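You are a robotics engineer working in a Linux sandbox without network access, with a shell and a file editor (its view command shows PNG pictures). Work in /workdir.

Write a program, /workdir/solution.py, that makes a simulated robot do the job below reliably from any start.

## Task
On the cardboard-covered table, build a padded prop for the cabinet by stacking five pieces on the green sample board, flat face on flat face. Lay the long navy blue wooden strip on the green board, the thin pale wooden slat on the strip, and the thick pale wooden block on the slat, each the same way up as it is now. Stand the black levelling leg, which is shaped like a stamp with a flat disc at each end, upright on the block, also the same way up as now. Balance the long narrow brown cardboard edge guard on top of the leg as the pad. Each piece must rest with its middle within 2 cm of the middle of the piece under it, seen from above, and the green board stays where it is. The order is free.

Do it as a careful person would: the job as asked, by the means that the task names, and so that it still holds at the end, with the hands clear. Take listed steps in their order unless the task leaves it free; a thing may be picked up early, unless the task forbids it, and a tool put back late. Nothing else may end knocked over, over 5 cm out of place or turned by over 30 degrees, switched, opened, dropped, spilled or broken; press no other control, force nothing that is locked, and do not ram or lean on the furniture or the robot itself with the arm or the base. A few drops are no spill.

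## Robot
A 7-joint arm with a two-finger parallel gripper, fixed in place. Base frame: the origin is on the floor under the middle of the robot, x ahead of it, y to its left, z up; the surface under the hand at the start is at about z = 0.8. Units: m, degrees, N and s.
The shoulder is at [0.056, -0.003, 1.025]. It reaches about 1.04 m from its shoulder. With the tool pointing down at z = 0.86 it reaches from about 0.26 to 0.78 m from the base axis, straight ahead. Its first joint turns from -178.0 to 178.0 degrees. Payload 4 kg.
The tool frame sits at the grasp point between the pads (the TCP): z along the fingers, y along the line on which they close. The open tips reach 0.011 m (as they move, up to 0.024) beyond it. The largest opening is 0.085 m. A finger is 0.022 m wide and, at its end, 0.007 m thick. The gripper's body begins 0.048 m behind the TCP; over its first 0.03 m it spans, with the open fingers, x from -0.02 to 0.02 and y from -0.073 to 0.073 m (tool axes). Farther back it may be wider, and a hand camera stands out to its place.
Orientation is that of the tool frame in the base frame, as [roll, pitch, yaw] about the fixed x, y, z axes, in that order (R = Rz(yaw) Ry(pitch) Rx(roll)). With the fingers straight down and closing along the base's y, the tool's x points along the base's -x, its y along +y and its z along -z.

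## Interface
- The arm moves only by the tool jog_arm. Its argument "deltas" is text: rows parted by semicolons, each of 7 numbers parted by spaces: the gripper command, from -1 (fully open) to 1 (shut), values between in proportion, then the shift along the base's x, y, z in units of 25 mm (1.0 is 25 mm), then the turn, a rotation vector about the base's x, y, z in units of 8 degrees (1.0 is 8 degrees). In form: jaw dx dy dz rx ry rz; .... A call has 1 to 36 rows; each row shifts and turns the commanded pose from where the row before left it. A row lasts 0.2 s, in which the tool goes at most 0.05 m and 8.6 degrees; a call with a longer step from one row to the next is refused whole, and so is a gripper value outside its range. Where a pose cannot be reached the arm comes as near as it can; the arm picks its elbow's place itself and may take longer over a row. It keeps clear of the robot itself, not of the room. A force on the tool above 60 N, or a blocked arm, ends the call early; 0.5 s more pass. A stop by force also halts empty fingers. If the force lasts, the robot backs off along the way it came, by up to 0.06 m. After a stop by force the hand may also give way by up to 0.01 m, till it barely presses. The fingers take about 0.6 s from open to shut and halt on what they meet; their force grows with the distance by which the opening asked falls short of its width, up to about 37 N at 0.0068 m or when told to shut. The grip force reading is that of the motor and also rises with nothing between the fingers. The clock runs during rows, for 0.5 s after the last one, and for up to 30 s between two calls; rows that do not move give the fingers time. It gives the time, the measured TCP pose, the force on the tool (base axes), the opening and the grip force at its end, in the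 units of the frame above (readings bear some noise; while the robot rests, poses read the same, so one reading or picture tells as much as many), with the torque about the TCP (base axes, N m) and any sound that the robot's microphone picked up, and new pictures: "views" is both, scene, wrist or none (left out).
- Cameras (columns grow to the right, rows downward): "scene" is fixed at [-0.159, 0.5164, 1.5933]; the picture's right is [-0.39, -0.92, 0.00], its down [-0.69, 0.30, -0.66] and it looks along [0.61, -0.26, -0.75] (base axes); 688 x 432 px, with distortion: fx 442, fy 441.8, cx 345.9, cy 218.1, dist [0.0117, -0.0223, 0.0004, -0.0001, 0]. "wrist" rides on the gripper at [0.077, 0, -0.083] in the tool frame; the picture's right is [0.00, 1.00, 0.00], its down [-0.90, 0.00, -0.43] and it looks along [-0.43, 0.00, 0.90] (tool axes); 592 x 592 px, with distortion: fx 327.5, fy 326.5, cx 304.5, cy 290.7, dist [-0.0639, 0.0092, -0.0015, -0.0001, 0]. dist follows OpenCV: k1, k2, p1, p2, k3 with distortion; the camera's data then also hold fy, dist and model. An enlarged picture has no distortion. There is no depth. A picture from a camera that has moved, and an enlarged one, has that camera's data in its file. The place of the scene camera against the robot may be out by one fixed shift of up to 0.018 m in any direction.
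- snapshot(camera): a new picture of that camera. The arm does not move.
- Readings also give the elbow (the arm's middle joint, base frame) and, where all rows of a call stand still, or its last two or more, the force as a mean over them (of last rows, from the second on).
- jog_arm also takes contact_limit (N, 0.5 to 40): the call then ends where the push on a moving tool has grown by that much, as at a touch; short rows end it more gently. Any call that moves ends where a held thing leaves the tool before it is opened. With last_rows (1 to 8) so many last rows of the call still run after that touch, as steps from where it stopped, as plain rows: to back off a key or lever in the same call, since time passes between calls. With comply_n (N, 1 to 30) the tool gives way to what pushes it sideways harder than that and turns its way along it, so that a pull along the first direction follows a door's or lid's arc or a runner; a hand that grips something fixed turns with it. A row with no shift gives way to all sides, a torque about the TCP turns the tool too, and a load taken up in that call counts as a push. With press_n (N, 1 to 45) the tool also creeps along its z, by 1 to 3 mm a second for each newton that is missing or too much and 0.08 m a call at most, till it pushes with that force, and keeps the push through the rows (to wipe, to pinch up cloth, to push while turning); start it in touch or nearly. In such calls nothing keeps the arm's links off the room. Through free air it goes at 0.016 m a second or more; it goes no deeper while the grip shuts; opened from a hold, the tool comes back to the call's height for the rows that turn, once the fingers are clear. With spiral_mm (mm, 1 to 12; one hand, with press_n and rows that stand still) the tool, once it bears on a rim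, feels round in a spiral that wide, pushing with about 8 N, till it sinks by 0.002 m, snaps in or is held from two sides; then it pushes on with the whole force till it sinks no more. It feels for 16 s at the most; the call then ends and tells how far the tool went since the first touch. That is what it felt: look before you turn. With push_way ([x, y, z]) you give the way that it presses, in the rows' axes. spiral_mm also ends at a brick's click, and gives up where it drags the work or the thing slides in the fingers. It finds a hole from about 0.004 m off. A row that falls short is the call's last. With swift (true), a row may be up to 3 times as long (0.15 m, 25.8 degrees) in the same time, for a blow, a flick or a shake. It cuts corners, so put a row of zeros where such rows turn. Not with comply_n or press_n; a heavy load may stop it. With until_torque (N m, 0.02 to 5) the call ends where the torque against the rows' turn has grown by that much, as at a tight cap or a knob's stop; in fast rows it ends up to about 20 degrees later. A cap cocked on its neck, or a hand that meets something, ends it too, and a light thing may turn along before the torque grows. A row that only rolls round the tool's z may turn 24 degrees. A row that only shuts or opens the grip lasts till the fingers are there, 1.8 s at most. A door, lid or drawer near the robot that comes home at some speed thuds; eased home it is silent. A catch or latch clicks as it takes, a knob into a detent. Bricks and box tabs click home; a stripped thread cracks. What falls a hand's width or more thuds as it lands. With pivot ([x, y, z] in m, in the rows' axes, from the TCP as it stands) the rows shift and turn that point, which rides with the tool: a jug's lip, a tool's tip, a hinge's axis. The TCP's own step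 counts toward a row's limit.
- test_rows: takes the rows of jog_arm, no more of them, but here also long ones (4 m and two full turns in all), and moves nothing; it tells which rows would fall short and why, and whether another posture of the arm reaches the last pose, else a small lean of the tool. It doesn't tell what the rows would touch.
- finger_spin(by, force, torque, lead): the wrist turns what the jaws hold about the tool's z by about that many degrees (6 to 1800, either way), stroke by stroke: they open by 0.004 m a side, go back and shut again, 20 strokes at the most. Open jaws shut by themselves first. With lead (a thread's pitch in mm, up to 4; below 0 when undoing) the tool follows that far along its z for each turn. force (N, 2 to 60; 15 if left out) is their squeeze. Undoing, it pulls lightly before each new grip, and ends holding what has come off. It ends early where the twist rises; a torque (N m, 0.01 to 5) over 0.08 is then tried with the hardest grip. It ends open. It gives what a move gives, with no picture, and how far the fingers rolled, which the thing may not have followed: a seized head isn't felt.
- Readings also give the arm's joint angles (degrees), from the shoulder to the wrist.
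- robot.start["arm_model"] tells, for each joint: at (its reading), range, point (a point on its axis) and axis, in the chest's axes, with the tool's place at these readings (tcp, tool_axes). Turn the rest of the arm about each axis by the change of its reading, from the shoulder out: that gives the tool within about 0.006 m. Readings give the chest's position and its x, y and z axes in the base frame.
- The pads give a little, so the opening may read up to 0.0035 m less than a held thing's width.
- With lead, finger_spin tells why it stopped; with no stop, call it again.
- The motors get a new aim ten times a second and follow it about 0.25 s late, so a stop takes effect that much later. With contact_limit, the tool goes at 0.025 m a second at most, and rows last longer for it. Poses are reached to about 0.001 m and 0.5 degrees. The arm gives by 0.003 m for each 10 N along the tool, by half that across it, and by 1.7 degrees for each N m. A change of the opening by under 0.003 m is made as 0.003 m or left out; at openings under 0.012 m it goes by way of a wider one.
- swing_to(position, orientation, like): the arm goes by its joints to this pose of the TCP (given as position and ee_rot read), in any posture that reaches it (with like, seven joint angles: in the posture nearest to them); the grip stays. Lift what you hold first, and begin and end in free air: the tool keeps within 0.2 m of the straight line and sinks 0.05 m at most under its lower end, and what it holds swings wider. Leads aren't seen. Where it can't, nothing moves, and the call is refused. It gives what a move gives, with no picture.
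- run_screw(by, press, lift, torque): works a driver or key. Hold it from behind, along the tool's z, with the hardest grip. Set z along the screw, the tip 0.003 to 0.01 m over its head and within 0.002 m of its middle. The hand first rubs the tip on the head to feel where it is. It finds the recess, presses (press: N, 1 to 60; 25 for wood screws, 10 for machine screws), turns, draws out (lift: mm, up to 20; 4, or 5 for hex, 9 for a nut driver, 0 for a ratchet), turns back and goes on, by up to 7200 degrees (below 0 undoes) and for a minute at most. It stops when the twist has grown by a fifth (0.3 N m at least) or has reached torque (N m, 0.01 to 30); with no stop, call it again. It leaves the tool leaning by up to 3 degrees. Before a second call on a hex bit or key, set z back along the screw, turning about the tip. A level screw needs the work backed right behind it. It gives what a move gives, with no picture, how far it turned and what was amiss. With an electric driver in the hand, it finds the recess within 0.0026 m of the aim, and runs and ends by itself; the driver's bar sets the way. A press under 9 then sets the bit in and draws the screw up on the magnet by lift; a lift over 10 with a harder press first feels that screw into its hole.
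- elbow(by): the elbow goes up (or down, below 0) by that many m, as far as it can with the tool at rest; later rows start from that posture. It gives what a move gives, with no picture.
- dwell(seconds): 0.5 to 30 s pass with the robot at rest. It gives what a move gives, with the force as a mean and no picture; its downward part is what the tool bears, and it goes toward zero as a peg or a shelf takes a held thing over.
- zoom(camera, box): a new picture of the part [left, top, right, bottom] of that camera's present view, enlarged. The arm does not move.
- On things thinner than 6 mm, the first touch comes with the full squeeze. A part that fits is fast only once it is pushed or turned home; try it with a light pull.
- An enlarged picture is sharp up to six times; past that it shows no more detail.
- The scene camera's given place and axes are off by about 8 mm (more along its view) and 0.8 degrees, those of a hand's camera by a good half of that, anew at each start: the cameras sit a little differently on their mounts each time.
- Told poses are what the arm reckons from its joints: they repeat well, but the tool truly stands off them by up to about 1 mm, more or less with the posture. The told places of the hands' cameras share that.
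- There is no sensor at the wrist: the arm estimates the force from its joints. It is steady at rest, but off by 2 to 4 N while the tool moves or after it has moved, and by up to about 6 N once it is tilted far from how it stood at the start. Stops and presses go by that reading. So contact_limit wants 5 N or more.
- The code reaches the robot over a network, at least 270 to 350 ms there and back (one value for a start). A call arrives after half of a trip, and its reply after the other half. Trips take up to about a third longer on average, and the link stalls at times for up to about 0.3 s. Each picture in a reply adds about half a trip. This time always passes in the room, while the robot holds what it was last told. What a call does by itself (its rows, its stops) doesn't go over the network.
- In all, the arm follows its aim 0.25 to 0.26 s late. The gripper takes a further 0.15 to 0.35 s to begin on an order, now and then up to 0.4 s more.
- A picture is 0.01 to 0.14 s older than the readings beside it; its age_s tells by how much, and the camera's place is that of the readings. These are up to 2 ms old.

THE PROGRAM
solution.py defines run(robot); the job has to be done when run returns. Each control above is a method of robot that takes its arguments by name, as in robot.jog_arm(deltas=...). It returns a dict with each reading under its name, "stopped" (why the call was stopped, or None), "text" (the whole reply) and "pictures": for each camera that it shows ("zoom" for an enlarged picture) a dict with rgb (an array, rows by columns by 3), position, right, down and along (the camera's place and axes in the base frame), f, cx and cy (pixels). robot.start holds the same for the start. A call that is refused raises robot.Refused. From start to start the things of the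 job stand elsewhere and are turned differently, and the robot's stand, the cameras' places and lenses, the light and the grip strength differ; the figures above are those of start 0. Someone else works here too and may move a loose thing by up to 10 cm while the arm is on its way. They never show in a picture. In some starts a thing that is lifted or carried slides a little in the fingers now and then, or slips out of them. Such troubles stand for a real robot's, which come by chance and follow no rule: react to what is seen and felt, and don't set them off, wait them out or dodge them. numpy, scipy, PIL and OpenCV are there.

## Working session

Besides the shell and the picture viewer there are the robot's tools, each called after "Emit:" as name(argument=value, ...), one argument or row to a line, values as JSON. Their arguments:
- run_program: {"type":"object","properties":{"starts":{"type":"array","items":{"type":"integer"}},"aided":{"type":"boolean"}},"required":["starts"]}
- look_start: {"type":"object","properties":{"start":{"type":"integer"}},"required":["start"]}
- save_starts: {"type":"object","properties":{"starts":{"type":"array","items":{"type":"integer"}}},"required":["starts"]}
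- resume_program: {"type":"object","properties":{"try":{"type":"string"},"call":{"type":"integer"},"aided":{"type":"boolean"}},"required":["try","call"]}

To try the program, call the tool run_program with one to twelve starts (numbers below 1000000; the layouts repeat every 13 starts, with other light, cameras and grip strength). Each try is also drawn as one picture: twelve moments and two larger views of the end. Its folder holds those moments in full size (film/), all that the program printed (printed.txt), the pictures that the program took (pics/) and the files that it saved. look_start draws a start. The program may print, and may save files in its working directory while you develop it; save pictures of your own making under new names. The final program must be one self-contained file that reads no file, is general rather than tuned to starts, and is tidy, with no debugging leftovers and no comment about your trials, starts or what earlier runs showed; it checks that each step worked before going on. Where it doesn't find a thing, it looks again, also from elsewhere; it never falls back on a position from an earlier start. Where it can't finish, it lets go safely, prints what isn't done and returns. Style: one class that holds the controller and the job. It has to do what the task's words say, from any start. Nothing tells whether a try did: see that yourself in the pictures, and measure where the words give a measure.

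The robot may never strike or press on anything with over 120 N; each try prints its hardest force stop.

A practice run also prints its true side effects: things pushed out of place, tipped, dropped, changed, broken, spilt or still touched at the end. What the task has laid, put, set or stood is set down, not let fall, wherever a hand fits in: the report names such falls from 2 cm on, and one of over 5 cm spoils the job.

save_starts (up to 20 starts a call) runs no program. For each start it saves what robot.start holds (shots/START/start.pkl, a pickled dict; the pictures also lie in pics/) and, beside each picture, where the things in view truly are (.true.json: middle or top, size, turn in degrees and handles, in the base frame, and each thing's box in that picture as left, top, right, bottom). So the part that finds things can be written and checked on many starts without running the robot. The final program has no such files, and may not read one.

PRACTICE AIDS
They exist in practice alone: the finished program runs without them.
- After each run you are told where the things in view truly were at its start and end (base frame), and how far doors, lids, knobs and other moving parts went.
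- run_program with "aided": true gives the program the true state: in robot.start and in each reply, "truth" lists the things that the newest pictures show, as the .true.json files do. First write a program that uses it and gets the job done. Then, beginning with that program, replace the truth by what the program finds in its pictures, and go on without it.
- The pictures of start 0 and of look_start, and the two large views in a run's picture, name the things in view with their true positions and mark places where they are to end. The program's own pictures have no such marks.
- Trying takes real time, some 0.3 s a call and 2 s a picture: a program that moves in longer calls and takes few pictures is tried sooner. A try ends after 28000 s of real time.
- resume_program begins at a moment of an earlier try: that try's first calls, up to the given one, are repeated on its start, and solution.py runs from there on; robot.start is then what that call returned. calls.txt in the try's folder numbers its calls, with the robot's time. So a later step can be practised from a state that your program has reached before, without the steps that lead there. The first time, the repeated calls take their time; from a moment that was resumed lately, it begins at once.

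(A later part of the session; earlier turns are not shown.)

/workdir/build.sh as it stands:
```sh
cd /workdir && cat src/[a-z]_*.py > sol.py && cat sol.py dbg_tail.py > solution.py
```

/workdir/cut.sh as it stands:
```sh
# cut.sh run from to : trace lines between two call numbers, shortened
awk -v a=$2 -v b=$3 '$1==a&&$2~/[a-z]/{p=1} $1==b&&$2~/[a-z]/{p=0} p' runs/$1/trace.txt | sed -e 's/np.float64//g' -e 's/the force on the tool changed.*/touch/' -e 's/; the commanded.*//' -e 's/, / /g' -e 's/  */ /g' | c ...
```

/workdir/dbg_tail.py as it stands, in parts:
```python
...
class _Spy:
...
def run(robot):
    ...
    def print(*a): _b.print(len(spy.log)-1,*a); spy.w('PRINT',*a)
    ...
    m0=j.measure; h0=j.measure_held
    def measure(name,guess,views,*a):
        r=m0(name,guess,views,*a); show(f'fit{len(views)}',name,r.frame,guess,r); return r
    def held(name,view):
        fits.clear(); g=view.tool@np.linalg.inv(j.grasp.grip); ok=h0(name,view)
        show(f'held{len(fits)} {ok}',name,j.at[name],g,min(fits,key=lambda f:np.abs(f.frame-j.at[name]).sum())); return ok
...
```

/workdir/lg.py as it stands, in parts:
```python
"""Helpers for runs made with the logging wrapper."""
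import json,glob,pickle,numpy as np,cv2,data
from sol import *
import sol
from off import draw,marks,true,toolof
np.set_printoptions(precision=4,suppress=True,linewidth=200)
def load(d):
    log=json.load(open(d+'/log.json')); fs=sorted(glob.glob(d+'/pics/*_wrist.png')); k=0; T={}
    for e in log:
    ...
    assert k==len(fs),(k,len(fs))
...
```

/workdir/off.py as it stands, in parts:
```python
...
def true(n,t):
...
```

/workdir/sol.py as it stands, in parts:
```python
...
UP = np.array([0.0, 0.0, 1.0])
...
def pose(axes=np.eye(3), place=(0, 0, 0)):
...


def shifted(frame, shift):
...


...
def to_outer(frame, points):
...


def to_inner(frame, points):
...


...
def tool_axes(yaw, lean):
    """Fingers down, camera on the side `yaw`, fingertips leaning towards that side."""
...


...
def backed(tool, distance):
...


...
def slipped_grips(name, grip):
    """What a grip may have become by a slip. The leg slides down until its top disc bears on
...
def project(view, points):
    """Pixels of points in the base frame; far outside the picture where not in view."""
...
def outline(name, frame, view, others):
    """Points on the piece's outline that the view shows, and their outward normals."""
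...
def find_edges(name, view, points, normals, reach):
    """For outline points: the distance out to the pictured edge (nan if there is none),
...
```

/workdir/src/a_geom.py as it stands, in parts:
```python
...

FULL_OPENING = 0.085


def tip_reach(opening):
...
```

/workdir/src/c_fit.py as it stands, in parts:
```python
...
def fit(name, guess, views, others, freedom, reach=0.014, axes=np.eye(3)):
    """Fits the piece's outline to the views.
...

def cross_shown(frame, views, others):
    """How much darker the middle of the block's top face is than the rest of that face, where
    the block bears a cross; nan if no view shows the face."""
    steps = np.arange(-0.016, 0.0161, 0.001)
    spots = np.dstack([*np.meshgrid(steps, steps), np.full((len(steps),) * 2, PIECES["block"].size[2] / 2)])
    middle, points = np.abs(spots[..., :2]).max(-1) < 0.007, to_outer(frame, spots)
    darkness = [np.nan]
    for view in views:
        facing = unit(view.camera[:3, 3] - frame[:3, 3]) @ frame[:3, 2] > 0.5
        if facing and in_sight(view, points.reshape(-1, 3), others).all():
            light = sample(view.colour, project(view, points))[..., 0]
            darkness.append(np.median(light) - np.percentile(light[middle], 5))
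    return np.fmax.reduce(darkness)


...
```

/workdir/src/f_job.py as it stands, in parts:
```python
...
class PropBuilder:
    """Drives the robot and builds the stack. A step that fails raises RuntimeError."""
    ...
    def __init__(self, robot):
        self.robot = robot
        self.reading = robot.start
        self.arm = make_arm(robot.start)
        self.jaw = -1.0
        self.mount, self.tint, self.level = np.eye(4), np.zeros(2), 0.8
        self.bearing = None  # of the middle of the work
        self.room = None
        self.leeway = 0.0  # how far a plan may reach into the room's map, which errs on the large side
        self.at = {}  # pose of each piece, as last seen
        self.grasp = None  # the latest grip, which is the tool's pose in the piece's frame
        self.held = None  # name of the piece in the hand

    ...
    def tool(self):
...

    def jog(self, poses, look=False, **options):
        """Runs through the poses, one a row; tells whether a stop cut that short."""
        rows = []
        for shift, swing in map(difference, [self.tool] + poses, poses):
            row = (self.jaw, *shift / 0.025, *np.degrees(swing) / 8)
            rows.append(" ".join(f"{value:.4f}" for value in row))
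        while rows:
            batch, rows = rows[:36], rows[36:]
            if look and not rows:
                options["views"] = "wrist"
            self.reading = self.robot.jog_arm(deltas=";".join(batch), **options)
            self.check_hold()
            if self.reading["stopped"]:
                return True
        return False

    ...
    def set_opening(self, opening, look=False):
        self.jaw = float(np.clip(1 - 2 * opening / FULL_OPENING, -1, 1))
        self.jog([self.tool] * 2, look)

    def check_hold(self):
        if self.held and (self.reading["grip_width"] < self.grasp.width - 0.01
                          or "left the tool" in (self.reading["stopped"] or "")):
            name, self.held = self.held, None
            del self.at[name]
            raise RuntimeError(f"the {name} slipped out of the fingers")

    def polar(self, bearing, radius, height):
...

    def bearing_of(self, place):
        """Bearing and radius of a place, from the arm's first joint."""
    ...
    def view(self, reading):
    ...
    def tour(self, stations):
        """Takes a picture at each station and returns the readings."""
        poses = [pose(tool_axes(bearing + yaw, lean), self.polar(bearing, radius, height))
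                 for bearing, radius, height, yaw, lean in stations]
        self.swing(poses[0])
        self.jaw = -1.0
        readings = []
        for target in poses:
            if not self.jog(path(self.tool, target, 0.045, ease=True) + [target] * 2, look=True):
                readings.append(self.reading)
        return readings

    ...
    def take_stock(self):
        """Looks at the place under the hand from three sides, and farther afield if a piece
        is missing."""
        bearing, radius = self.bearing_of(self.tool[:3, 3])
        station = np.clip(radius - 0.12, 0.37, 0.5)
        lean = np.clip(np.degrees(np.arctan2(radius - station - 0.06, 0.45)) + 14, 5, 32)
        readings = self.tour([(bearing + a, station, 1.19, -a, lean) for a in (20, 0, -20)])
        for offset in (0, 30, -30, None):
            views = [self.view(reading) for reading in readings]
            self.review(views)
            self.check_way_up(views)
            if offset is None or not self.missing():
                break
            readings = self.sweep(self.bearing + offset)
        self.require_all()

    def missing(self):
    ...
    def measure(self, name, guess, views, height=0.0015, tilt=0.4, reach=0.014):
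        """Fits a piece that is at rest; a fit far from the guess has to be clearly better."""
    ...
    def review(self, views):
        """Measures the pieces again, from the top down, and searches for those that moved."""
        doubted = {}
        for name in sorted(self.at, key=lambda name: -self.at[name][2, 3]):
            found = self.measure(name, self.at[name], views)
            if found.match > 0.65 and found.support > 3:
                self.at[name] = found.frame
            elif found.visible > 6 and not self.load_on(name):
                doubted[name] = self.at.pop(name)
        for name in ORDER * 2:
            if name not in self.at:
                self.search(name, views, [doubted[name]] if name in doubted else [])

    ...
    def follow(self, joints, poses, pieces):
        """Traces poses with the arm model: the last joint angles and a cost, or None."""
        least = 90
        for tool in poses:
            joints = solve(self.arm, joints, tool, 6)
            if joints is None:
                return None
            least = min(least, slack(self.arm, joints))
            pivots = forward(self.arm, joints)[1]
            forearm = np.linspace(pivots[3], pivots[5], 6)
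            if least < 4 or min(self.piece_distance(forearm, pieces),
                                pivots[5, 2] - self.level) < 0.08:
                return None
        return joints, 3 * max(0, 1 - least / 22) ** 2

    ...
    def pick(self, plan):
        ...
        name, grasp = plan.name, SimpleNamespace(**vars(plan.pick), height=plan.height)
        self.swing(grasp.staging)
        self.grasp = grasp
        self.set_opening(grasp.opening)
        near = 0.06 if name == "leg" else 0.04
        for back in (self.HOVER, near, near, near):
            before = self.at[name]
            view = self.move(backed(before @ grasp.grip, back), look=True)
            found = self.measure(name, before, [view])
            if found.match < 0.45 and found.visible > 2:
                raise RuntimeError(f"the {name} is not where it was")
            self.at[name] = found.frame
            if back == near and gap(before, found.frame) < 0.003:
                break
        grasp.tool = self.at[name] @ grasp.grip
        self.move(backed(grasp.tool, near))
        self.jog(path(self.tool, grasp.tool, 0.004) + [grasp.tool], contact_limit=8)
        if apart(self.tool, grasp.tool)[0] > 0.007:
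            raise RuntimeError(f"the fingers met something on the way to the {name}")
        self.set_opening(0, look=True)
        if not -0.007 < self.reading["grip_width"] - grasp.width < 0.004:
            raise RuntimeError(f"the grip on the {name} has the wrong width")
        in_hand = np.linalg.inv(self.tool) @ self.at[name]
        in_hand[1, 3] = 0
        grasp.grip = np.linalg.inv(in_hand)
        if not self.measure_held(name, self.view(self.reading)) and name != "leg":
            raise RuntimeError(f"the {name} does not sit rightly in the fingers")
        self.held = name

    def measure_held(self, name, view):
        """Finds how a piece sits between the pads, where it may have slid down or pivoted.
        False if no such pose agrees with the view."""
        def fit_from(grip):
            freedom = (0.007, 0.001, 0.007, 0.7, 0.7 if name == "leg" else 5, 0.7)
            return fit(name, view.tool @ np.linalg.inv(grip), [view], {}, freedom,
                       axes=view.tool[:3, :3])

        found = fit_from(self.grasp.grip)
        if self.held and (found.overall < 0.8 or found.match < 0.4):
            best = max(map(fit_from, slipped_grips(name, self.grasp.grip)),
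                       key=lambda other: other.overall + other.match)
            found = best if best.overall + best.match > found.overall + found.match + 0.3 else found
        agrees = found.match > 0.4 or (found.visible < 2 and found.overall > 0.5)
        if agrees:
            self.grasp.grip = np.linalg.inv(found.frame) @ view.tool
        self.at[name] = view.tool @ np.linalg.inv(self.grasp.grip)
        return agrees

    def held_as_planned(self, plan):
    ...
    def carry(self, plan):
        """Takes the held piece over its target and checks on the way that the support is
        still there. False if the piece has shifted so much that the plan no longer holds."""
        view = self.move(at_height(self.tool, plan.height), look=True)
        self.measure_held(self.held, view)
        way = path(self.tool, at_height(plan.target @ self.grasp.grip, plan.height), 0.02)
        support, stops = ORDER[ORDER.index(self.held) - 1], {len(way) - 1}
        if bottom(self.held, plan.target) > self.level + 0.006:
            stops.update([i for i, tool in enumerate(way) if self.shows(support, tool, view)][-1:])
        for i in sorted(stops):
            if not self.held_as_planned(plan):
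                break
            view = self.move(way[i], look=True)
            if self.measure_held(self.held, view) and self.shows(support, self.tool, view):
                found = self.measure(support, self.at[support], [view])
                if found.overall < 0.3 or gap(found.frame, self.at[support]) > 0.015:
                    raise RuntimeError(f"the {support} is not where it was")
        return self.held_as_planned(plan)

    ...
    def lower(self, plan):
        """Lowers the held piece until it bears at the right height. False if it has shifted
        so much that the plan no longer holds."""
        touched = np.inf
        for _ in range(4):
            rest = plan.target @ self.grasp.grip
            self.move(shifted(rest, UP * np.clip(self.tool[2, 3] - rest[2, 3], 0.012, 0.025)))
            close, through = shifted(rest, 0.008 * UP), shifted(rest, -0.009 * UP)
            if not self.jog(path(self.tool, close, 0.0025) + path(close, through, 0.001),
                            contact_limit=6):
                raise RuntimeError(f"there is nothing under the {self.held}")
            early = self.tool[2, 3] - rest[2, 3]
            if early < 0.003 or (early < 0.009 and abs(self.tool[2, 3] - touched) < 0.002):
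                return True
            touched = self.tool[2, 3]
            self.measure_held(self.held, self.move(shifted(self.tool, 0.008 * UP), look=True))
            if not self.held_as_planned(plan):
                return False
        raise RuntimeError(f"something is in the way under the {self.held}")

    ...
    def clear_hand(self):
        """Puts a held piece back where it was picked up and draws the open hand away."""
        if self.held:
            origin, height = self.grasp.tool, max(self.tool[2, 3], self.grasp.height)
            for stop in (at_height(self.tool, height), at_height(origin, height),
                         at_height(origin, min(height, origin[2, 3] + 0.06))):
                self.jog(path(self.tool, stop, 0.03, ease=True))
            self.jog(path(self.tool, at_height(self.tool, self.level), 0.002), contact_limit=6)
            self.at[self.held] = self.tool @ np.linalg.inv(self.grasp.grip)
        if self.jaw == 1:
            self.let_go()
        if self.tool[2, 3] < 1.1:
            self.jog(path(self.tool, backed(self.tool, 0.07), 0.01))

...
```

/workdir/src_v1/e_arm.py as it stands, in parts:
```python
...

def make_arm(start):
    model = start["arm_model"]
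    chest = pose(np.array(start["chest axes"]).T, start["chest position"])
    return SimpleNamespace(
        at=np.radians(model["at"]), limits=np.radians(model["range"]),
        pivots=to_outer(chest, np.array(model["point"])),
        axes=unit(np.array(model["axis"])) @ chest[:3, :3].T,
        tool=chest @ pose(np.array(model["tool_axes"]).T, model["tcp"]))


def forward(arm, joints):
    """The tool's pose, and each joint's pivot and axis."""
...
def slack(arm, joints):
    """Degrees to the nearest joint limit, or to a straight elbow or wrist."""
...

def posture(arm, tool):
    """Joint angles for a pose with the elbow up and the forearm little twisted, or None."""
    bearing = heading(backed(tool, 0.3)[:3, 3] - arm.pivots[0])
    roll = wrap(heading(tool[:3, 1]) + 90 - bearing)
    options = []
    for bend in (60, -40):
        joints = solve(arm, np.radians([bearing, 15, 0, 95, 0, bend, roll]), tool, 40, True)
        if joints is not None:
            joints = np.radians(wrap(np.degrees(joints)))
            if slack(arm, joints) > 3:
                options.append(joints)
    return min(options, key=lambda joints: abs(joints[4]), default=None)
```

View /workdir/v/g.png

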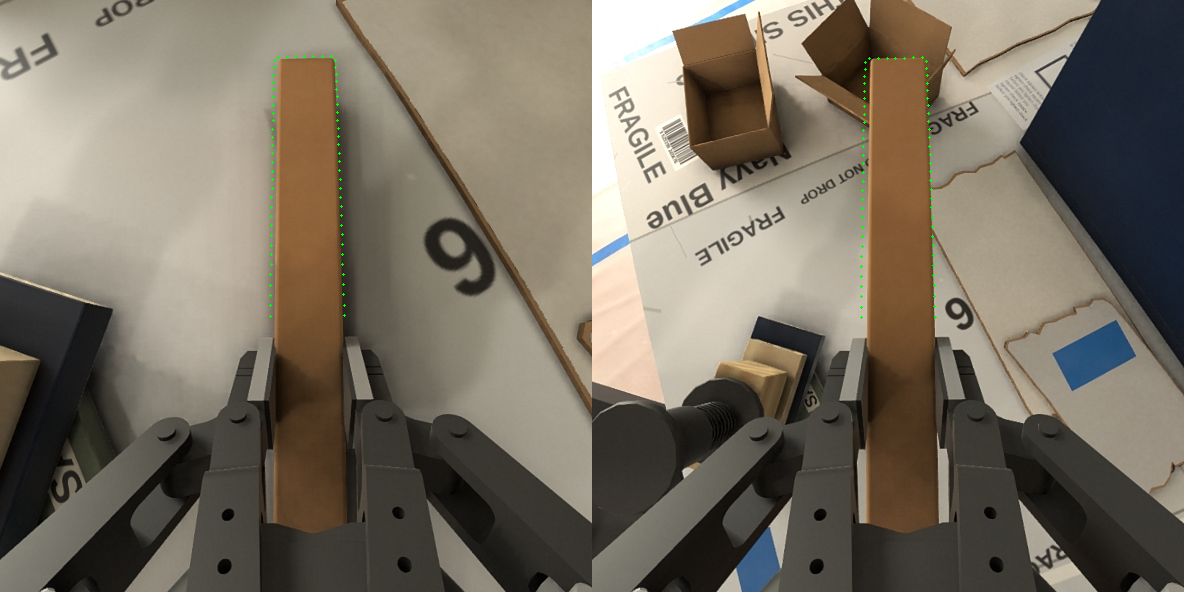

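```bash
cd /workdir && cp -r src src_v2 && python3 - <<'E'
import re
def sub(f,a,b):
    s=open(f).read(); assert s.count(a)==1,(f,a,s.count(a)); open(f,'w').write(s.replace(a,b))
J='src/f_job.py'
sub(J,'''            found = self.measure(name, before, [view])
            if found.match < 0.45 and found.visible > 2:
                raise''','''            found = self.measure(name, before, [view])
            if not agrees(found):
                raise''')
sub(J,'''        in_hand = np.linalg.inv(self.tool) @ self.at[name]
        in_hand[1, 3] = 0
        grasp.grip = np.linalg.inv(in_hand)
        if not self.measure_held(name, self.view(self.reading)) and name != "leg":
            raise RuntimeError(f"the {name} does not sit rightly in the fingers")
        self.held = name

    def measure_held(self, name, view):
        """Finds how a piece sits between the pads, where it may have slid down or pivoted.
        False if no such pose agrees with the view."""
        def fit_from(grip):
            freedom = (0.007, 0.001, 0.007, 0.7, 0.7 if name == "leg" else 5, 0.7)
            return fit(name, view.tool @ np.linalg.inv(grip), [view], {}, freedom,
                       axes=view.tool[:3, :3])

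        found = fit_from(self.grasp.grip)
        if self.held and (found.overall < 0.8 or found.match < 0.4):
            best = max(map(fit_from, slipped_grips(name, self.grasp.grip)),
                       key=lambda other: other.overall + other.match)
            found = best if best.overall + best.match > found.overall + found.match + 0.3 else found
        agrees = found.match > 0.4 or (found.visible < 2 and found.overall > 0.5)
        if agrees:
            self.grasp.grip = np.linalg.inv(found.frame) @ view.tool
        self.at[name] = view.tool @ np.linalg.inv(self.grasp.grip)
        return agrees
''','''        self.take_hold(name, self.view(self.reading))

    def take_hold(self, name, view):
        """Notes how the gripped piece sits between the pads. It still rests at a known height,
        which tells by how much a fit of it as a held piece errs."""
        in_hand = np.linalg.inv(view.tool) @ self.at[name]
        in_hand[1, 3] = 0
        self.at[name] = view.tool @ in_hand
        found = self.measure(name, self.at[name], [view], height=0.0003, tilt=0.2)
        if agrees(found):
            self.at[name] = found.frame
        elif name != "leg":
            raise RuntimeError(f"the {name} does not sit rightly in the fingers")
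        self.grasp.grip = np.linalg.inv(self.at[name]) @ view.tool
        found = fit_held(name, self.grasp.grip, view)
        self.grasp.bias = np.linalg.inv(found.frame) @ self.at[name] if agrees(found) else np.eye(4)
        self.held = name

    def measure_held(self, view):
        """Finds whether the held piece has slid or pivoted. False if no pose fits the view."""
        name = self.held
        found = fit_held(name, self.grasp.grip, view)
        if found.overall < 0.8 or found.match < 0.4:
            best = max((fit_held(name, grip, view) for grip in slipped_grips(name, self.grasp.grip)),
                       key=lambda other: other.overall + other.match)
            found = best if best.overall + best.match > found.overall + found.match + 0.3 else found
        if agrees(found):
            self.grasp.grip = np.linalg.inv(found.frame @ self.grasp.bias) @ view.tool
        self.at[name] = view.tool @ np.linalg.inv(self.grasp.grip)
        return agrees(found)
''')
s=open(J).read().replace("self.measure_held(self.held, ","self.measure_held("); open(J,'w').write(s)
sub('src/c_fit.py','''def cross_shown(''','''def fit_held(name, grip, view):
    """Fits a piece between the pads, where it can only slide and pivot."""
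    freedom = (0.007, 0.001, 0.007, 0.7, 0.7 if name == "leg" else 5, 0.7)
    return fit(name, view.tool @ np.linalg.inv(grip), [view], {}, freedom, axes=view.tool[:3, :3])


def agrees(found):
    """Whether a fit to one close view, which may show little of the piece, bears the pose out."""
    return found.match > 0.4 or (found.visible < 2 and found.overall > 0.5)


def cross_shown(''')
sub(J,"shifted(rest, -0.009 * UP)","shifted(rest, -0.014 * UP)")
sub(J,'''            self.at[self.held] = self.tool @ np.linalg.inv(self.grasp.grip)
        if self.jaw''','''            del self.at[self.held]
        if self.jaw''')
sub(J,'''            found = self.measure(name, self.at[name], views)
            if found.match > 0.65''','''            found = self.measure(name, self.at[name], views, height=0.003)
            if found.match > 0.65''')
# mast
sub('src/e_arm.py','''def make_arm(start):''','''MAST = np.array([-0.055, 0.19])  # on the robot's stand, behind and to the left of the arm


def make_arm(start):''')
sub('src/e_arm.py','''def posture(arm, tool):''','''def mast_distance(pivots):
    """Distance of the middle line of upper arm and forearm from that of the mast."""
    line = np.linspace(pivots[[1, 3], :2], pivots[[3, 5], :2], 12)
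    return np.linalg.norm(line - MAST, axis=-1).min()


def posture(arm, tool):''')
sub(J,'''            least = min(least, slack(self.arm, joints))
            pivots = forward(self.arm, joints)[1]
''','''            pivots = forward(self.arm, joints)[1]
            least = min(least, slack(self.arm, joints), 400 * (mast_distance(pivots) - 0.095))
''')
sub(J,'''        poses = [pose(tool_axes(bearing + yaw, lean), self.polar(bearing, radius, height))
                 for''','''        limit = 80  # beyond this bearing the arm would meet the mast
        poses = [pose(tool_axes(bearing + yaw, lean), self.polar(min(bearing, limit), radius, height))
                 for''')
sub(J,'''        """Looks at the place under the hand from three sides, and farther afield if a piece
        is missing."""
        bearing, radius = self.bearing_of(self.tool[:3, 3])''','''        """Looks at the place before the fingers from three sides, and farther afield if a piece
        is missing."""
        bearing, radius = self.bearing_of(backed(self.tool, -0.15)[:3, 3])''')
# logging
D='dbg_tail.py'
sub(D,"def measure(name,guess,views,*a):\n        r=m0(name,guess,views,*a)","def measure(name,guess,views,*a,**k):\n        r=m0(name,guess,views,*a,**k)")
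sub(D,"def held(name,view):\n        fits.clear();","def held(view):\n        name=j.held; fits.clear();")
sub(D,"ok=h0(name,view)","ok=h0(view)")
E
sh build.sh
cat > t8.py <<'E'
"""Held fits over logged runs."""
from lg import *
import sys,time
class R:
    class Refused(Exception): pass
W={'strip':.076,'slat':.06,'block':.044,'leg':.036,'guard':.028}
rng=np.random.default_rng(0); E={}
for d in sys.argv[1:]:
    L,cal=load(d); r=R(); r.start=pickle.load(open('shots/0/start.pkl','rb')); j=PropBuilder(r); out=[]; name=None
    for k,e in enumerate(L):
        if 'wf' not in e or e['grasp_force']<10: continue
        v=view(e,cal); t=time.time()
        if e['tag'].startswith('pick'):
            name=min(W,key=lambda n:abs(W[n]-e['grip_width'])); j.grasp=SimpleNamespace()
            j.at={n:true(n,x) for n,x in e['T'].items() if x}; j.at[name]=shifted(j.at[name],rng.normal(0,.0006,3))
            try: j.take_hold(name,v); ok=True
            except RuntimeError: out.append(f"{e['n']} {name} REFUSED"); j.held=None; continue
        elif j.held: ok=j.measure_held(v)
        else: continue
        T=j.at[name]
        err=np.linalg.norm(T[:3,3]-e['T'][name]['centre'])*1000; tilt=np.degrees(np.arccos(min(1,T[2,2])))
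        tt=abs(e['T'][name]['tilt']-(90 if name=='slat' else 0)); E.setdefault(name,[]).append(err)
        if not ok or err>3 or tilt>2 or tt>2: out.append(f"{e['n']} {name} {ok} err{err:.0f} tilt{tilt:.0f}/{tt} {time.time()-t:.1f}s")
    print(d,out)
for n,e in E.items(): print(n,len(e),np.percentile(e,[50,90,100]).round(1))
E
(python3 t8.py runs/011_* > v/a.txt 2>&1 &  python3 t8.py runs/010_* runs/009_* > v/b.txt 2>&1; wait); cat v/a.txt v/b.txt
```

```text
runs/011_start14 ['67 leg True err0 tilt0/5 0.0s', '68 leg True err5 tilt14/4 0.0s', '69 leg True err5 tilt10/1 0.0s']
runs/011_start15 []
runs/011_start16 []
runs/011_start17 []
runs/011_start18 []
runs/011_start19 ['78 leg True err3 tilt0/0 0.0s', '80 leg True err3 tilt0/0 0.0s']
runs/011_start20 ['90 guard REFUSED', '115 guard True err4 tilt0/0 0.0s', '116 guard True err6 tilt1/0 0.0s', '139 guard True err4 tilt1/0 0.0s', '160 guard REFUSED']
runs/011_start21 ['58 leg False err1 tilt0/0 0.0s', '73 guard True err4 tilt2/0 0.1s']
runs/011_start22 []
runs/011_start23 []
runs/011_start24 []
runs/011_start5 []
strip 44 [0.9 1.4 1.7]
slat 36 [1.  1.7 2.1]
block 48 [1.  1.6 1.9]
leg 38 [1.4 2.5 5.4]
guard 40 [1.2 2.4 5.6]
Traceback (most recent call last):
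  File "/workdir/t8.py", line 9, in <module>
    L,cal=load(d); r=R(); r.start=pickle.load(open('shots/0/start.pkl','rb')); j=PropBuilder(r); out=[]; name=None
          ~~~~^^^
  File "/workdir/lg.py", line 8, in load
    log=json.load(open(d+'/log.json')); fs=sorted(glob.glob(d+'/pics/*_wrist.png')); k=0; T={}
                  ~~~~^^^^^^^^^^^^^^^
FileNotFoundError: [Errno 2] No such file or directory: 'runs/010_start5/log.json'
```

```bash
cd /workdir && sh cut.sh 011_start14 62 76; python3 - <<'E'
from lg import *
L,cal=load('runs/011_start20')
for n in (90,160):
    e=L[n]; v=view(e,cal); T=true('guard',e['T']['guard'])
    for span in (0.004,0.014):
        f=fit('guard',T,[v],{},(0.05,0.05,0.0003,0.2,0.2,20),span); print(n,span,f.match,f.overall,f.visible,(f.frame-T)[:3,3]*1000)
        p,nm=outline('guard',f.frame,v,{}); off,px=find_edges('guard',v,p,nm,0.001); print((off*1000).round(1)[::2],px.mean())
E
```

```text
62 pick/set_opening 178.9 [0.3543 0.4651 1.1305] [177.0 -61.9 117.1] J [26 24 -2 91 -65 74 112] F [1.4 -0.1 1.8] 0.0853 0.1 
63 pick/move 182.2 [0.5119 0.5783 0.9192] [176.3 -62.0 117.5] J [30 63 -1 56 -67 71 116] F [-0.6 0.2 1.5] 0.0853 0.0 PIC
 fit1 leg m0.93/0.96 s22/23 at [0.4768 0.6633 0.8543] tilt 4.3 moved [ 0.8 -0.2 -0.2] err [-0.2 0.3 0.3] 5
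64 pick/move 184.0 [0.4996 0.6102 0.9016] [176.5 -62.0 117.5] J [32 65 -2 54 -67 68 114] F [3.1 0.1 3.3] 0.0853 0.1 PIC
 fit1 leg m0.97/0.99 s24/24 at [0.4771 0.6632 0.854 ] tilt 4.2 moved [ 0.3 -0.1 -0.3] err [0.1 0.2 0. ] 5
65 pick/move 185.5 [0.4995 0.6104 0.9011] [177.5 -61.8 116.6] J [32 66 -2 54 -67 68 114] F [2.0 -0.3 3.4] 0.0853 0.0 
66 pick 189.8 [0.4785 0.6585 0.8718] [176.6 -62.0 117.4] J [36 70 -3 50 -68 64 113] F [2.6 0.4 4.0] 0.0853 0.0 
67 pick/set_opening 191.9 [0.4786 0.6584 0.8722] [176.6 -62.0 117.4] J [36 70 -3 50 -68 64 113] F [2.7 0.4 4.0] 0.0377 25.1 PIC
 held1 True leg m0.85/0.96 s9/10 at [0.4772 0.6634 0.8537] tilt 4.2 moved [ 0.2 0.2 -0.3] err [ 0.2 0.4 -0.3] 5
68 carry/move 194.5 [0.4788 0.6586 1.0103] [176.9 -62.3 117.2] J [37 60 -1 45 -65 71 99] F [1.8 0.6 1.0] 0.0377 24.8 PIC
 held1 True leg m0.95/1.00 s9/9 at [0.4772 0.6638 0.9914] tilt 3.8 moved [-0.1 0.2 -0.5] err [ 0.2 -0.2 -0.6] 4
69 carry/move 198.7 [0.3467 0.283 1.0094] [179.2 -65.8 126.2] J [7 35 0 103 -53 90 144] F [1.1 0.9 1.6] 0.0371 25.2 PIC
 held1 True leg m0.94/1.00 s8/8 at [0.3434 0.2884 0.9909] tilt 0.2 moved [ 0.2 -0.1 0.1] err [ 0.4 0.4 -0.1] 1
70 lower/move 200.2 [0.3469 0.2829 1.0042] [179.3 -65.8 126.6] J [7 36 0 102 -53 89 145] F [0.4 0.3 2.1] 0.0371 24.9 
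71 lower 205.2 [0.3472 0.2829 0.979] [179.2 -66.4 126.7] J [6 39 0 104 -53 87 148] F [0.9 0.9 4.5] 0.0371 25.0 stopped in row 20: touch
72 let_go/set_opening 207.3 [0.3472 0.2828 0.9789] [179.1 -66.4 126.7] J [6 39 0 104 -53 87 148] F [0.9 0.7 3.7] 0.0853 0.0 
73 move 209.2 [0.4009 0.208 1.0194] [179.1 -66.4 126.7] J [-2 40 1 91 -47 100 144] F [1.5 1.3 2.0] 0.0853 0.1 PIC
 fit1 leg m0.95/0.98 s19/20 at [0.3432 0.289 0.9608] tilt 0.1 moved [-0.2 0.7 -0.3] err [ 0.2 1. -0.2] 0
PLAN guard: guard(r0.60 yaw52 lean24 > r0.40 yaw57 lean24 z1.012 up0.03 c0.7/0.8)
74 pick/swing/rise 211.5 [0.4436 0.2356 1.13] [179.2 -66.3 126.8] J [-1 37 -3 72 -52 110 124] F [0.6 0.3 1.2] 0.0853 0.0 
75 pick/swing 216.2 [0.3554 0.3659 1.1405] [179.9 0.1 103.3] J [52 22 1 62 0 96 53] F [2.0 0.6 -1.3] 0.0853 0.2 
90 0.004 0.11548301955417341 0.19402985074626866 3.262957843690597 [ 0.0728 -0.3669 -0.    ]
[ nan  nan  nan  nan  nan  nan  nan  nan  nan  nan  nan  nan  nan  nan  nan -0.3 -0.4 -0.3 -0.3 -0.4 -0.4 -0.3 -0.3 -0.3 -0.3 -0.2 -0.3  0.   0.   0.1  0.   0.1 -0.   nan] 0.00040962413268694697
90 0.014 0.049506926624006645 0.14925373134328357 3.2664579433518206 [ 0.2104 -0.4273 -0.    ]
[ nan  nan  nan  nan  nan  nan  nan  nan  nan  nan  nan  nan  nan  nan  nan -0.4 -0.5 -0.4 -0.4 -0.5 -0.5 -0.4 -0.4 -0.4 -0.4 -0.3 -0.4 -0.  -0.   0.   0.   0.1  0.   nan] 0.000409568676236799
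160 0.004 0.5021947269125341 0.546875 3.3156801307045685 [ 0.0512 -0.1279 -0.    ]
[ nan  nan  nan  nan  nan  nan  nan  nan  nan  nan  nan  nan  nan  nan  0.1  0.1 -0.  -0.  -0.  -0.1 -0.1 -0.  -0.1 -0.1 -0.1 -0.   0.1  0.2 -0.   0.  -0.  -0. ] 0.0003955421373661893
160 0.014 4.474011039414733e-06 0.109375 3.3222183227734376 [ 0.0556 -0.2241 -0.    ]
[nan nan nan nan nan nan nan nan nan nan nan nan nan nan 0.3 0.3 0.3 0.2 0.3 0.3 0.3 0.5 0.4 0.5 0.5 0.7 0.8 0.9 0.8 0.1 0.1 0.1] 0.00039546490102613943
```

```bash
cd /workdir && python3 - <<'E'
from lg import *
ims=[]
for d in sorted(glob.glob('runs/011_*')):
    L,cal=load(d)
    es=[e for e in L if 'wf' in e and e['grasp_force']>10 and abs(e['grip_width']-0.027)<0.004 and e['tag'].startswith('pick')]
    e=es[0]; v=view(e,cal); T=true('guard',e['T']['guard'])
    p,nm=outline('guard',T,v,{}); off,px=find_edges('guard',v,p,nm,0.004); loc=to_inner(T,p)
    a=np.nanmedian(off[loc[:,1]>0.0139]); b=np.nanmedian(off[loc[:,1]<-0.0139])
    print(d,e['grip_width'],e['grasp_force'],'width err %.1f'%((a+b)*1000),'lean',round(np.degrees(np.arcsin(v.tool[2,0]))),'f',v.lens[0,0],v.rgb.shape)
    c=project(v,to_outer(T,np.array([[np.median(loc[:,0]),0,0.013]])))[0].round().astype(int)
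    im=cv2.resize(v.rgb[c[1]-10:c[1]+10,c[0]-60:c[0]+60],None,fx=5,fy=5,interpolation=cv2.INTER_NEAREST).copy()
    for s in (1,-1):
        u=project(v,to_outer(T,np.array([[np.median(loc[:,0]),0.014*s,0.013]])))[0]
        x=int((u[0]-c[0]+60+0.5)*5); cv2.line(im,(x,0),(x,25),(0,255,0),1)
    ims.append(im)
cv2.imwrite('v/g.png',np.vstack([np.hstack(ims[i:i+2]) for i in range(0,12,2)])[...,::-1])
E
```

```text
runs/011_start14 0.0275 24.9 width err -0.2 lean 24 f 327.5 (592, 592, 3)
runs/011_start15 0.0276 36.6 width err 0.1 lean 36 f 327.5 (592, 592, 3)
runs/011_start16 0.0272 39.6 width err -0.5 lean 24 f 327.5 (592, 592, 3)
runs/011_start17 0.0276 21.6 width err -0.2 lean 24 f 327.5 (592, 592, 3)
runs/011_start18 0.0276 22.9 width err -0.1 lean 24 f 327.5 (592, 592, 3)
runs/011_start19 0.0275 24.6 width err -0.1 lean 36 f 327.5 (592, 592, 3)
runs/011_start20 0.026 38.7 width err -1.7 lean 36 f 327.5 (592, 592, 3)
runs/011_start21 0.0277 22.7 width err -0.0 lean 36 f 327.5 (592, 592, 3)
runs/011_start22 0.0276 28.8 width err -0.2 lean 36 f 327.5 (592, 592, 3)
runs/011_start23 0.0273 32.6 width err -0.1 lean 24 f 327.5 (592, 592, 3)
runs/011_start24 0.0276 23.5 width err -0.2 lean 24 f 327.5 (592, 592, 3)
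runs/011_start5 0.0277 28.1 width err -0.1 lean 24 f 327.5 (592, 592, 3)
```

View /workdir/v/g.png

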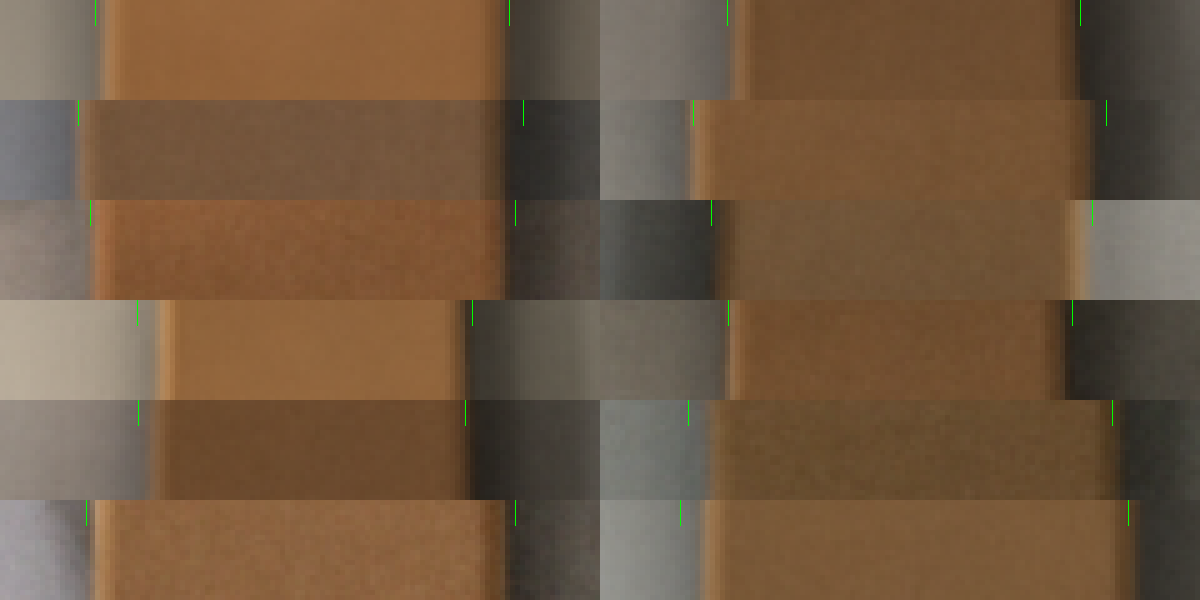

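```bash
cd /workdir && python3 - <<'E'
def sub(f,a,b):
    s=open(f).read(); assert s.count(a)==1,(f,a,s.count(a)); open(f,'w').write(s.replace(a,b))
J='src/f_job.py'
sub(J,'''        self.at[name] = view.tool @ in_hand
        found = self.measure(name, self.at[name], [view], height=0.0003, tilt=0.2)
        if agrees(found):
            self.at[name] = found.frame
        elif name != "leg":
            raise RuntimeError(f"the {name} does not sit rightly in the fingers")
        self.grasp.grip = np.linalg.inv(self.at[name]) @ view.tool
        found = fit_held(name, self.grasp.grip, view)
        self.grasp.bias''','''        self.at[name], self.grasp.grip = view.tool @ in_hand, np.linalg.inv(in_hand)
        found = fit_held(name, self.grasp.grip, view)
        if not agrees(found) and name != "leg":
            raise RuntimeError(f"the {name} does not sit rightly in the fingers")
        self.grasp.bias''')
sub(J,'''It still rests at a known height,
        which tells by how much a fit of it as a held piece errs."""''','''It still rests where it was
        measured, which tells by how much a fit of it as a held piece errs."""''')
sub(J,"        self.jaw = -1.0\n        self.mount","        self.opening = FULL_OPENING  # as asked of the fingers\n        self.mount")
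sub(J,"row = (self.jaw, *shift","row = (1 - 2 * self.opening / FULL_OPENING, *shift")
sub(J,"self.jaw = float(np.clip(1 - 2 * opening / FULL_OPENING, -1, 1))","self.opening = opening")
sub(J,"        self.jaw = -1.0\n        readings","        self.opening = FULL_OPENING\n        readings")
sub(J,'''    def check_hold(self):
        if self.held and (self.reading["grip_width"] < self.grasp.width - 0.01
                          or "left the tool" in (self.reading["stopped"] or "")):''','''    def fingers_empty(self):
        return self.reading["grasp_force"] < 4 or self.reading["grip_width"] < self.grasp.width - 0.01

    def check_hold(self):
        if self.held and (self.fingers_empty() or "left the tool" in (self.reading["stopped"] or "")):''')
sub(J,'''        self.set_opening(0, look=True)
        if not -0.007 < self.reading["grip_width"] - grasp.width < 0.004:''','''        self.set_opening(grasp.width - CARD_SQUEEZE if name == "guard" else 0, look=True)
        if self.fingers_empty() or not -0.007 < self.reading["grip_width"] - grasp.width < 0.004:''')
sub(J,"if self.jaw == 1:","if self.grasp and self.opening < self.grasp.width:")
sub('src/a_geom.py',"FULL_OPENING = 0.085\n","FULL_OPENING = 0.085\nCARD_SQUEEZE = 0.003  # the cardboard guard would give under the full grip\n")
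sub('t8.py',"j.at[name]=shifted(j.at[name],rng.normal(0,.0006,3))","j.at[name]=j.measure(name,j.at[name],[view([x for x in L[:k] if 'wf' in x][-1],cal)],0.001,3 if e['T'][name]['tilt']%90>1 else .4).frame")
E
sh build.sh; ls -d runs/*/log.json | tr '\n' ' '; (python3 t8.py runs/011_start1* > v/a.txt 2>&1 &  python3 t8.py runs/011_start2* runs/011_start5 > v/b.txt 2>&1; wait); cat v/a.txt v/b.txt
```

```text
runs/004_start0/log.json runs/005_start1/log.json runs/005_start10/log.json runs/005_start11/log.json runs/005_start12/log.json runs/005_start2/log.json runs/005_start3/log.json runs/005_start4/log.json runs/005_start5/log.json runs/005_start6/log.json runs/005_start7/log.json runs/005_start8/log.json runs/005_start9/log.json runs/006_start5/log.json runs/008_start0/log.json runs/009_start1/log.json runs/009_start10/log.json runs/009_start11/log.json runs/009_start12/log.json runs/009_start2/log.json runs/009_start3/log.json runs/009_start4/log.json runs/009_start5/log.json runs/009_start6/log.json runs/009_start7/log.json runs/009_start8/log.json runs/009_start9/log.json runs/011_start14/log.json runs/011_start15/log.json runs/011_start16/log.json runs/011_start17/log.json runs/011_start18/log.json runs/011_start19/log.json runs/011_start20/log.json runs/011_start21/log.json runs/011_start22/log.json runs/011_start23/log.json runs/011_start24/log.json runs/011_start5/log.json runs/011_start14 ['67 leg True err0 tilt3/5 0.1s', '68 leg True err1 tilt3/4 0.0s']
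runs/011_start15 []
runs/011_start16 []
runs/011_start17 []
runs/011_start18 []
runs/011_start19 []
strip 22 [0.6 1.3 1.5]
slat 18 [0.7 1.2 1.8]
block 27 [1.3 1.6 1.9]
leg 19 [1.3 1.9 2.6]
guard 19 [1.6 2.7 2.9]
runs/011_start20 ['92 guard False err1 tilt0/0 0.1s']
runs/011_start21 ['58 leg False err2 tilt0/0 0.1s', '73 guard True err3 tilt2/0 0.1s']
runs/011_start22 []
runs/011_start23 []
runs/011_start24 []
runs/011_start5 []
strip 22 [0.7 1.3 1.7]
slat 18 [0.9 1.2 2.2]
block 21 [0.7 1.1 1.5]
leg 19 [1.  2.1 2.6]
guard 28 [1.3 2.3 3.5]
```

```bash
cd /workdir && (python3 t6.py 0 1 2 3 4 5 6 > v/a.txt 2>&1 & python3 t6.py 7 8 9 10 11 12 > v/b.txt 2>&1; wait); cat v/a.txt v/b.txt | grep -v "strip(\|slat(" | cut -c1-130; cat t10.py
```

```text
layout 0
   block(r0.49 yaw-58 lean-0 > r0.38 yaw-78 lean0 z0.85 up0.03 c0.0/0.2) 0.2 s
   leg(r0.76 yaw-3 lean66 > r0.38 yaw100 lean66 z0.91 up0.03 c0.8/1.6) 0.9 s
   guard(r0.55 yaw52 lean24 > r0.37 yaw73 lean24 z1.01 up0.03 c0.7/0.8) 0.2 s
layout 1
   block(r0.54 yaw-65 lean0 > r0.40 yaw-109 lean0 z0.85 up0.03 c0.0/0.2) 0.3 s
   leg(r0.81 yaw12 lean66 > r0.40 yaw78 lean66 z0.91 up0.03 c0.5/0.9) 0.5 s
   guard(r0.60 yaw52 lean24 > r0.40 yaw57 lean24 z1.01 up0.03 c0.7/0.8) 0.2 s
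layout 2
   block(r0.57 yaw-61 lean0 > r0.38 yaw-90 lean-0 z0.80 up0.05 c1.2/1.8) 1.2 s
   block(r0.38 yaw-90 lean0 > r0.42 yaw-140 lean0 z0.85 up0.03 c0.0/0.5) 0.3 s
   leg(r0.73 yaw-3 lean66 > r0.42 yaw-71 lean66 z0.91 up0.03 c0.1/0.8) 0.5 s
   guard(r0.54 yaw57 lean36 > r0.42 yaw87 lean36 z1.01 up0.03 c0.0/0.3) 0.3 s
layout 3
   block(r0.51 yaw-66 lean0 > r0.44 yaw-120 lean-0 z0.80 up0.05 c0.0/0.8) 2.3 s
   block(r0.44 yaw60 lean0 > r0.45 yaw3 lean0 z0.85 up0.03 c0.0/0.5) 0.3 s
   leg(r0.79 yaw12 lean66 > r0.45 yaw86 lean66 z0.91 up0.03 c0.3/1.1) 0.9 s
   guard(r0.60 yaw47 lean24 > r0.45 yaw64 lean24 z1.01 up0.03 c0.7/0.8) 0.2 s
layout 4
   block(r0.51 yaw-76 lean0 > r0.50 yaw-60 lean0 z0.80 up0.03 c1.6/2.6) 1.8 s
   block(r0.50 yaw-60 lean0 > r0.35 yaw0 lean0 z0.85 up0.03 c0.0/0.5) 0.2 s
   leg(r0.73 yaw-3 lean66 > r0.35 yaw88 lean66 z0.91 up0.03 c0.1/0.7) 0.4 s
   guard(r0.55 yaw52 lean24 > r0.35 yaw61 lean24 z1.01 up0.03 c0.7/0.8) 0.2 s
layout 5
   block(r0.48 yaw-59 lean0 > r0.40 yaw-114 lean-0 z0.85 up0.03 c0.0/0.2) 0.2 s
   leg(r0.78 yaw-3 lean66 > r0.40 yaw66 lean66 z0.91 up0.03 c0.0/0.7) 0.5 s
   guard(r0.60 yaw52 lean24 > r0.40 yaw52 lean24 z1.01 up0.03 c0.7/0.8) 0.2 s
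layout 6
   block(r0.64 yaw-44 lean0 > r0.38 yaw-60 lean0 z0.80 up0.05 c1.1/1.7) 1.1 s
   block(r0.38 yaw-60 lean0 > r0.52 yaw39 lean0 z0.85 up0.03 c0.0/0.5) 0.2 s
   leg(r0.68 yaw27 lean66 > r0.51 yaw57 lean66 z0.91 up0.03 c0.7/0.9) 0.4 s
   guard(r0.53 yaw-103 lean24 > r0.51 yaw-67 lean24 z1.01 up0.03 c0.7/0.9) 0.2 s
layout 7
   block(r0.51 yaw-65 lean0 > r0.39 yaw-142 lean-0 z0.85 up0.03 c0.0/0.4) 0.3 s
   leg(r0.74 yaw-4 lean66 > r0.38 yaw73 lean66 z0.91 up0.03 c0.1/0.6) 0.5 s
   guard(r0.55 yaw51 lean12 > r0.38 yaw53 lean12 z1.01 up0.03 c1.7/1.8) 0.9 s
layout 8
   block(r0.43 yaw-69 lean0 > r0.40 yaw-5 lean-0 z0.85 up0.03 c0.0/0.5) 0.3 s
   leg(r0.80 yaw12 lean66 > r0.40 yaw86 lean66 z0.91 up0.03 c0.3/0.9) 0.6 s
   guard(r0.60 yaw48 lean36 > r0.39 yaw56 lean36 z1.01 up0.03 c0.1/0.3) 0.2 s
layout 9
   block(r0.45 yaw-62 lean-0 > r0.37 yaw-119 lean-0 z0.85 up0.03 c0.0/0.3) 0.3 s
   leg(r0.74 yaw11 lean58 > r0.36 yaw84 lean58 z0.91 up0.03 c0.8/1.4) 0.9 s
   guard(r0.53 yaw56 lean24 > r0.36 yaw62 lean24 z1.01 up0.03 c0.7/0.8) 0.2 s
layout 10
   block(r0.47 yaw-66 lean0 > r0.42 yaw-8 lean-0 z0.85 up0.03 c0.0/0.5) 0.3 s
   leg(r0.77 yaw-19 lean66 > r0.42 yaw91 lean66 z0.91 up0.03 c0.3/1.3) 1.2 s
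   guard(r0.61 yaw50 lean24 > r0.42 yaw68 lean24 z1.01 up0.03 c0.7/0.8) 0.2 s
layout 11
   block(r0.60 yaw-66 lean0 > r0.56 yaw-60 lean0 z0.80 up0.03 c1.1/1.4) 1.3 s
   block(r0.56 yaw-60 lean0 > r0.42 yaw-141 lean0 z0.85 up0.03 c0.0/0.4) 0.2 s
   leg(r0.77 yaw-3 lean66 > r0.42 yaw87 lean66 z0.91 up0.03 c0.1/0.6) 0.5 s
   guard(r0.60 yaw56 lean24 > r0.41 yaw70 lean24 z1.01 up0.03 c0.7/0.8) 0.2 s
layout 12
   block(r0.46 yaw-74 lean-0 > r0.36 yaw-127 lean-0 z0.85 up0.03 c0.0/0.3) 0.2 s
   leg(r0.73 yaw-3 lean66 > r0.36 yaw85 lean66 z0.91 up0.03 c0.2/0.7) 0.4 s
   guard(r0.55 yaw52 lean24 > r0.35 yaw54 lean24 z1.01 up0.03 c0.9/1.0) 0.2 s
"""Offline: replanning with a hanging leg; plans for fallen pieces."""
from t6 import *
import copy
for s in map(int,sys.argv[1:]):
    j=job(s); out=[]
    while j.next_piece()!='leg':
        p=j.choose_plan(j.next_piece()); j.at[p.name]=p.target
    p=j.choose_plan('leg')
    if p.name!='leg': j.at[p.name]=p.target; p=j.choose_plan('leg')
    print('layout',s,desc(j,'leg',p)); base=dict(j.at)
    start=j.at['leg']@p.pick.grip; end=p.target@p.pick.grip; q=p.pick.joints
    way=path(start,at_height(start,p.height),0.03); way2=path(way[-1],at_height(end,p.height),0.03)
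    for tag,poses in(('lifted',way),('above',way+way2)):
        qq=j.follow(q,poses,j.others('leg'))[0]
        j.grasp=SimpleNamespace(**vars(p.pick)); j.grasp.grip=slipped_grips('leg',p.pick.grip)[0]; j.held='leg'
        j.at['leg']=poses[-1]@np.linalg.inv(j.grasp.grip); j.reading={'joint angles':np.degrees(qq),'position':poses[-1][:3,3],'ee_rot':Rotation.from_matrix(poses[-1][:3,:3]).as_euler('xyz',True)}
        t=time.time()
        try: print('   ',tag,desc(j,'leg',j.replan(p)),round(time.time()-t,1))
        except RuntimeError as e: print('   ',tag,e)
        j.at=dict(base)
```

```bash
cd /workdir && (python3 t10.py 0 1 2 3 4 5 6 > v/a.txt 2>&1 & python3 t10.py 7 8 9 10 11 12 > v/b.txt 2>&1; wait); cat v/a.txt v/b.txt | grep -v layout | cut -c1-110
```

```text
    lifted leg(r0.76 yaw-3 lean66 > r0.38 yaw100 lean90 z0.91 up0.03 c0.8/2.8) 0.3
    above leg(r0.38 yaw100 lean66 > r0.38 yaw100 lean90 z0.91 up0.03 c0.8/2.6) 0.2
    lifted leg(r0.81 yaw12 lean66 > r0.40 yaw94 lean90 z0.91 up0.03 c0.5/2.9) 0.2
    above leg(r0.40 yaw78 lean66 > r0.40 yaw48 lean90 z0.91 up0.03 c0.5/3.0) 0.2
    lifted leg(r0.73 yaw-3 lean66 > r0.42 yaw-71 lean90 z0.91 up0.03 c0.1/1.3) 0.2
    above leg(r0.42 yaw-71 lean66 > r0.42 yaw-86 lean90 z0.91 up0.03 c0.1/0.5) 0.0
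    lifted leg(r0.79 yaw12 lean66 > r0.45 yaw87 lean90 z0.91 up0.03 c0.3/3.0) 0.1
    above leg(r0.45 yaw86 lean66 > r0.45 yaw87 lean90 z0.91 up0.03 c0.3/2.8) 0.1
    lifted leg(r0.73 yaw-3 lean66 > r0.35 yaw103 lean90 z0.91 up0.03 c0.1/2.0) 0.2
    above leg(r0.35 yaw88 lean66 > r0.35 yaw103 lean90 z0.91 up0.03 c0.1/1.9) 0.2
    lifted leg(r0.78 yaw-3 lean66 > r0.40 yaw81 lean90 z0.91 up0.03 c0.0/0.6) 0.1
    above leg(r0.40 yaw66 lean66 > r0.40 yaw81 lean90 z0.91 up0.03 c0.0/0.3) 0.0
    lifted leg(r0.68 yaw27 lean66 > r0.51 yaw57 lean90 z0.91 up0.03 c0.7/1.9) 0.2
    above leg(r0.51 yaw57 lean66 > r0.51 yaw42 lean90 z0.91 up0.03 c0.7/1.5) 0.0
    lifted leg(r0.74 yaw-4 lean66 > r0.38 yaw73 lean90 z0.91 up0.03 c0.1/0.6) 0.0
    above leg(r0.38 yaw73 lean66 > r0.38 yaw73 lean90 z0.91 up0.03 c0.1/0.4) 0.0
    lifted leg(r0.80 yaw12 lean66 > r0.40 yaw86 lean90 z0.91 up0.03 c0.3/1.7) 0.2
    above leg(r0.40 yaw86 lean66 > r0.40 yaw86 lean90 z0.91 up0.03 c0.3/1.7) 0.1
    lifted leg(r0.74 yaw11 lean58 > r0.37 yaw99 lean90 z0.91 up0.03 c0.8/3.1) 0.2
    above the leg has shifted too far in the fingers
    lifted leg(r0.77 yaw-19 lean66 > r0.42 yaw91 lean90 z0.91 up0.03 c0.3/1.2) 0.1
    above leg(r0.42 yaw91 lean66 > r0.42 yaw91 lean90 z0.91 up0.03 c0.3/1.3) 0.1
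    lifted leg(r0.77 yaw-3 lean66 > r0.42 yaw87 lean90 z0.91 up0.03 c0.1/0.6) 0.0
    above leg(r0.42 yaw87 lean66 > r0.42 yaw87 lean90 z0.91 up0.03 c0.1/1.2) 0.1
    lifted leg(r0.73 yaw-3 lean66 > r0.36 yaw85 lean90 z0.91 up0.03 c0.2/0.7) 0.0
    above leg(r0.36 yaw85 lean66 > r0.36 yaw85 lean90 z0.91 up0.03 c0.2/0.4) 0.0
```

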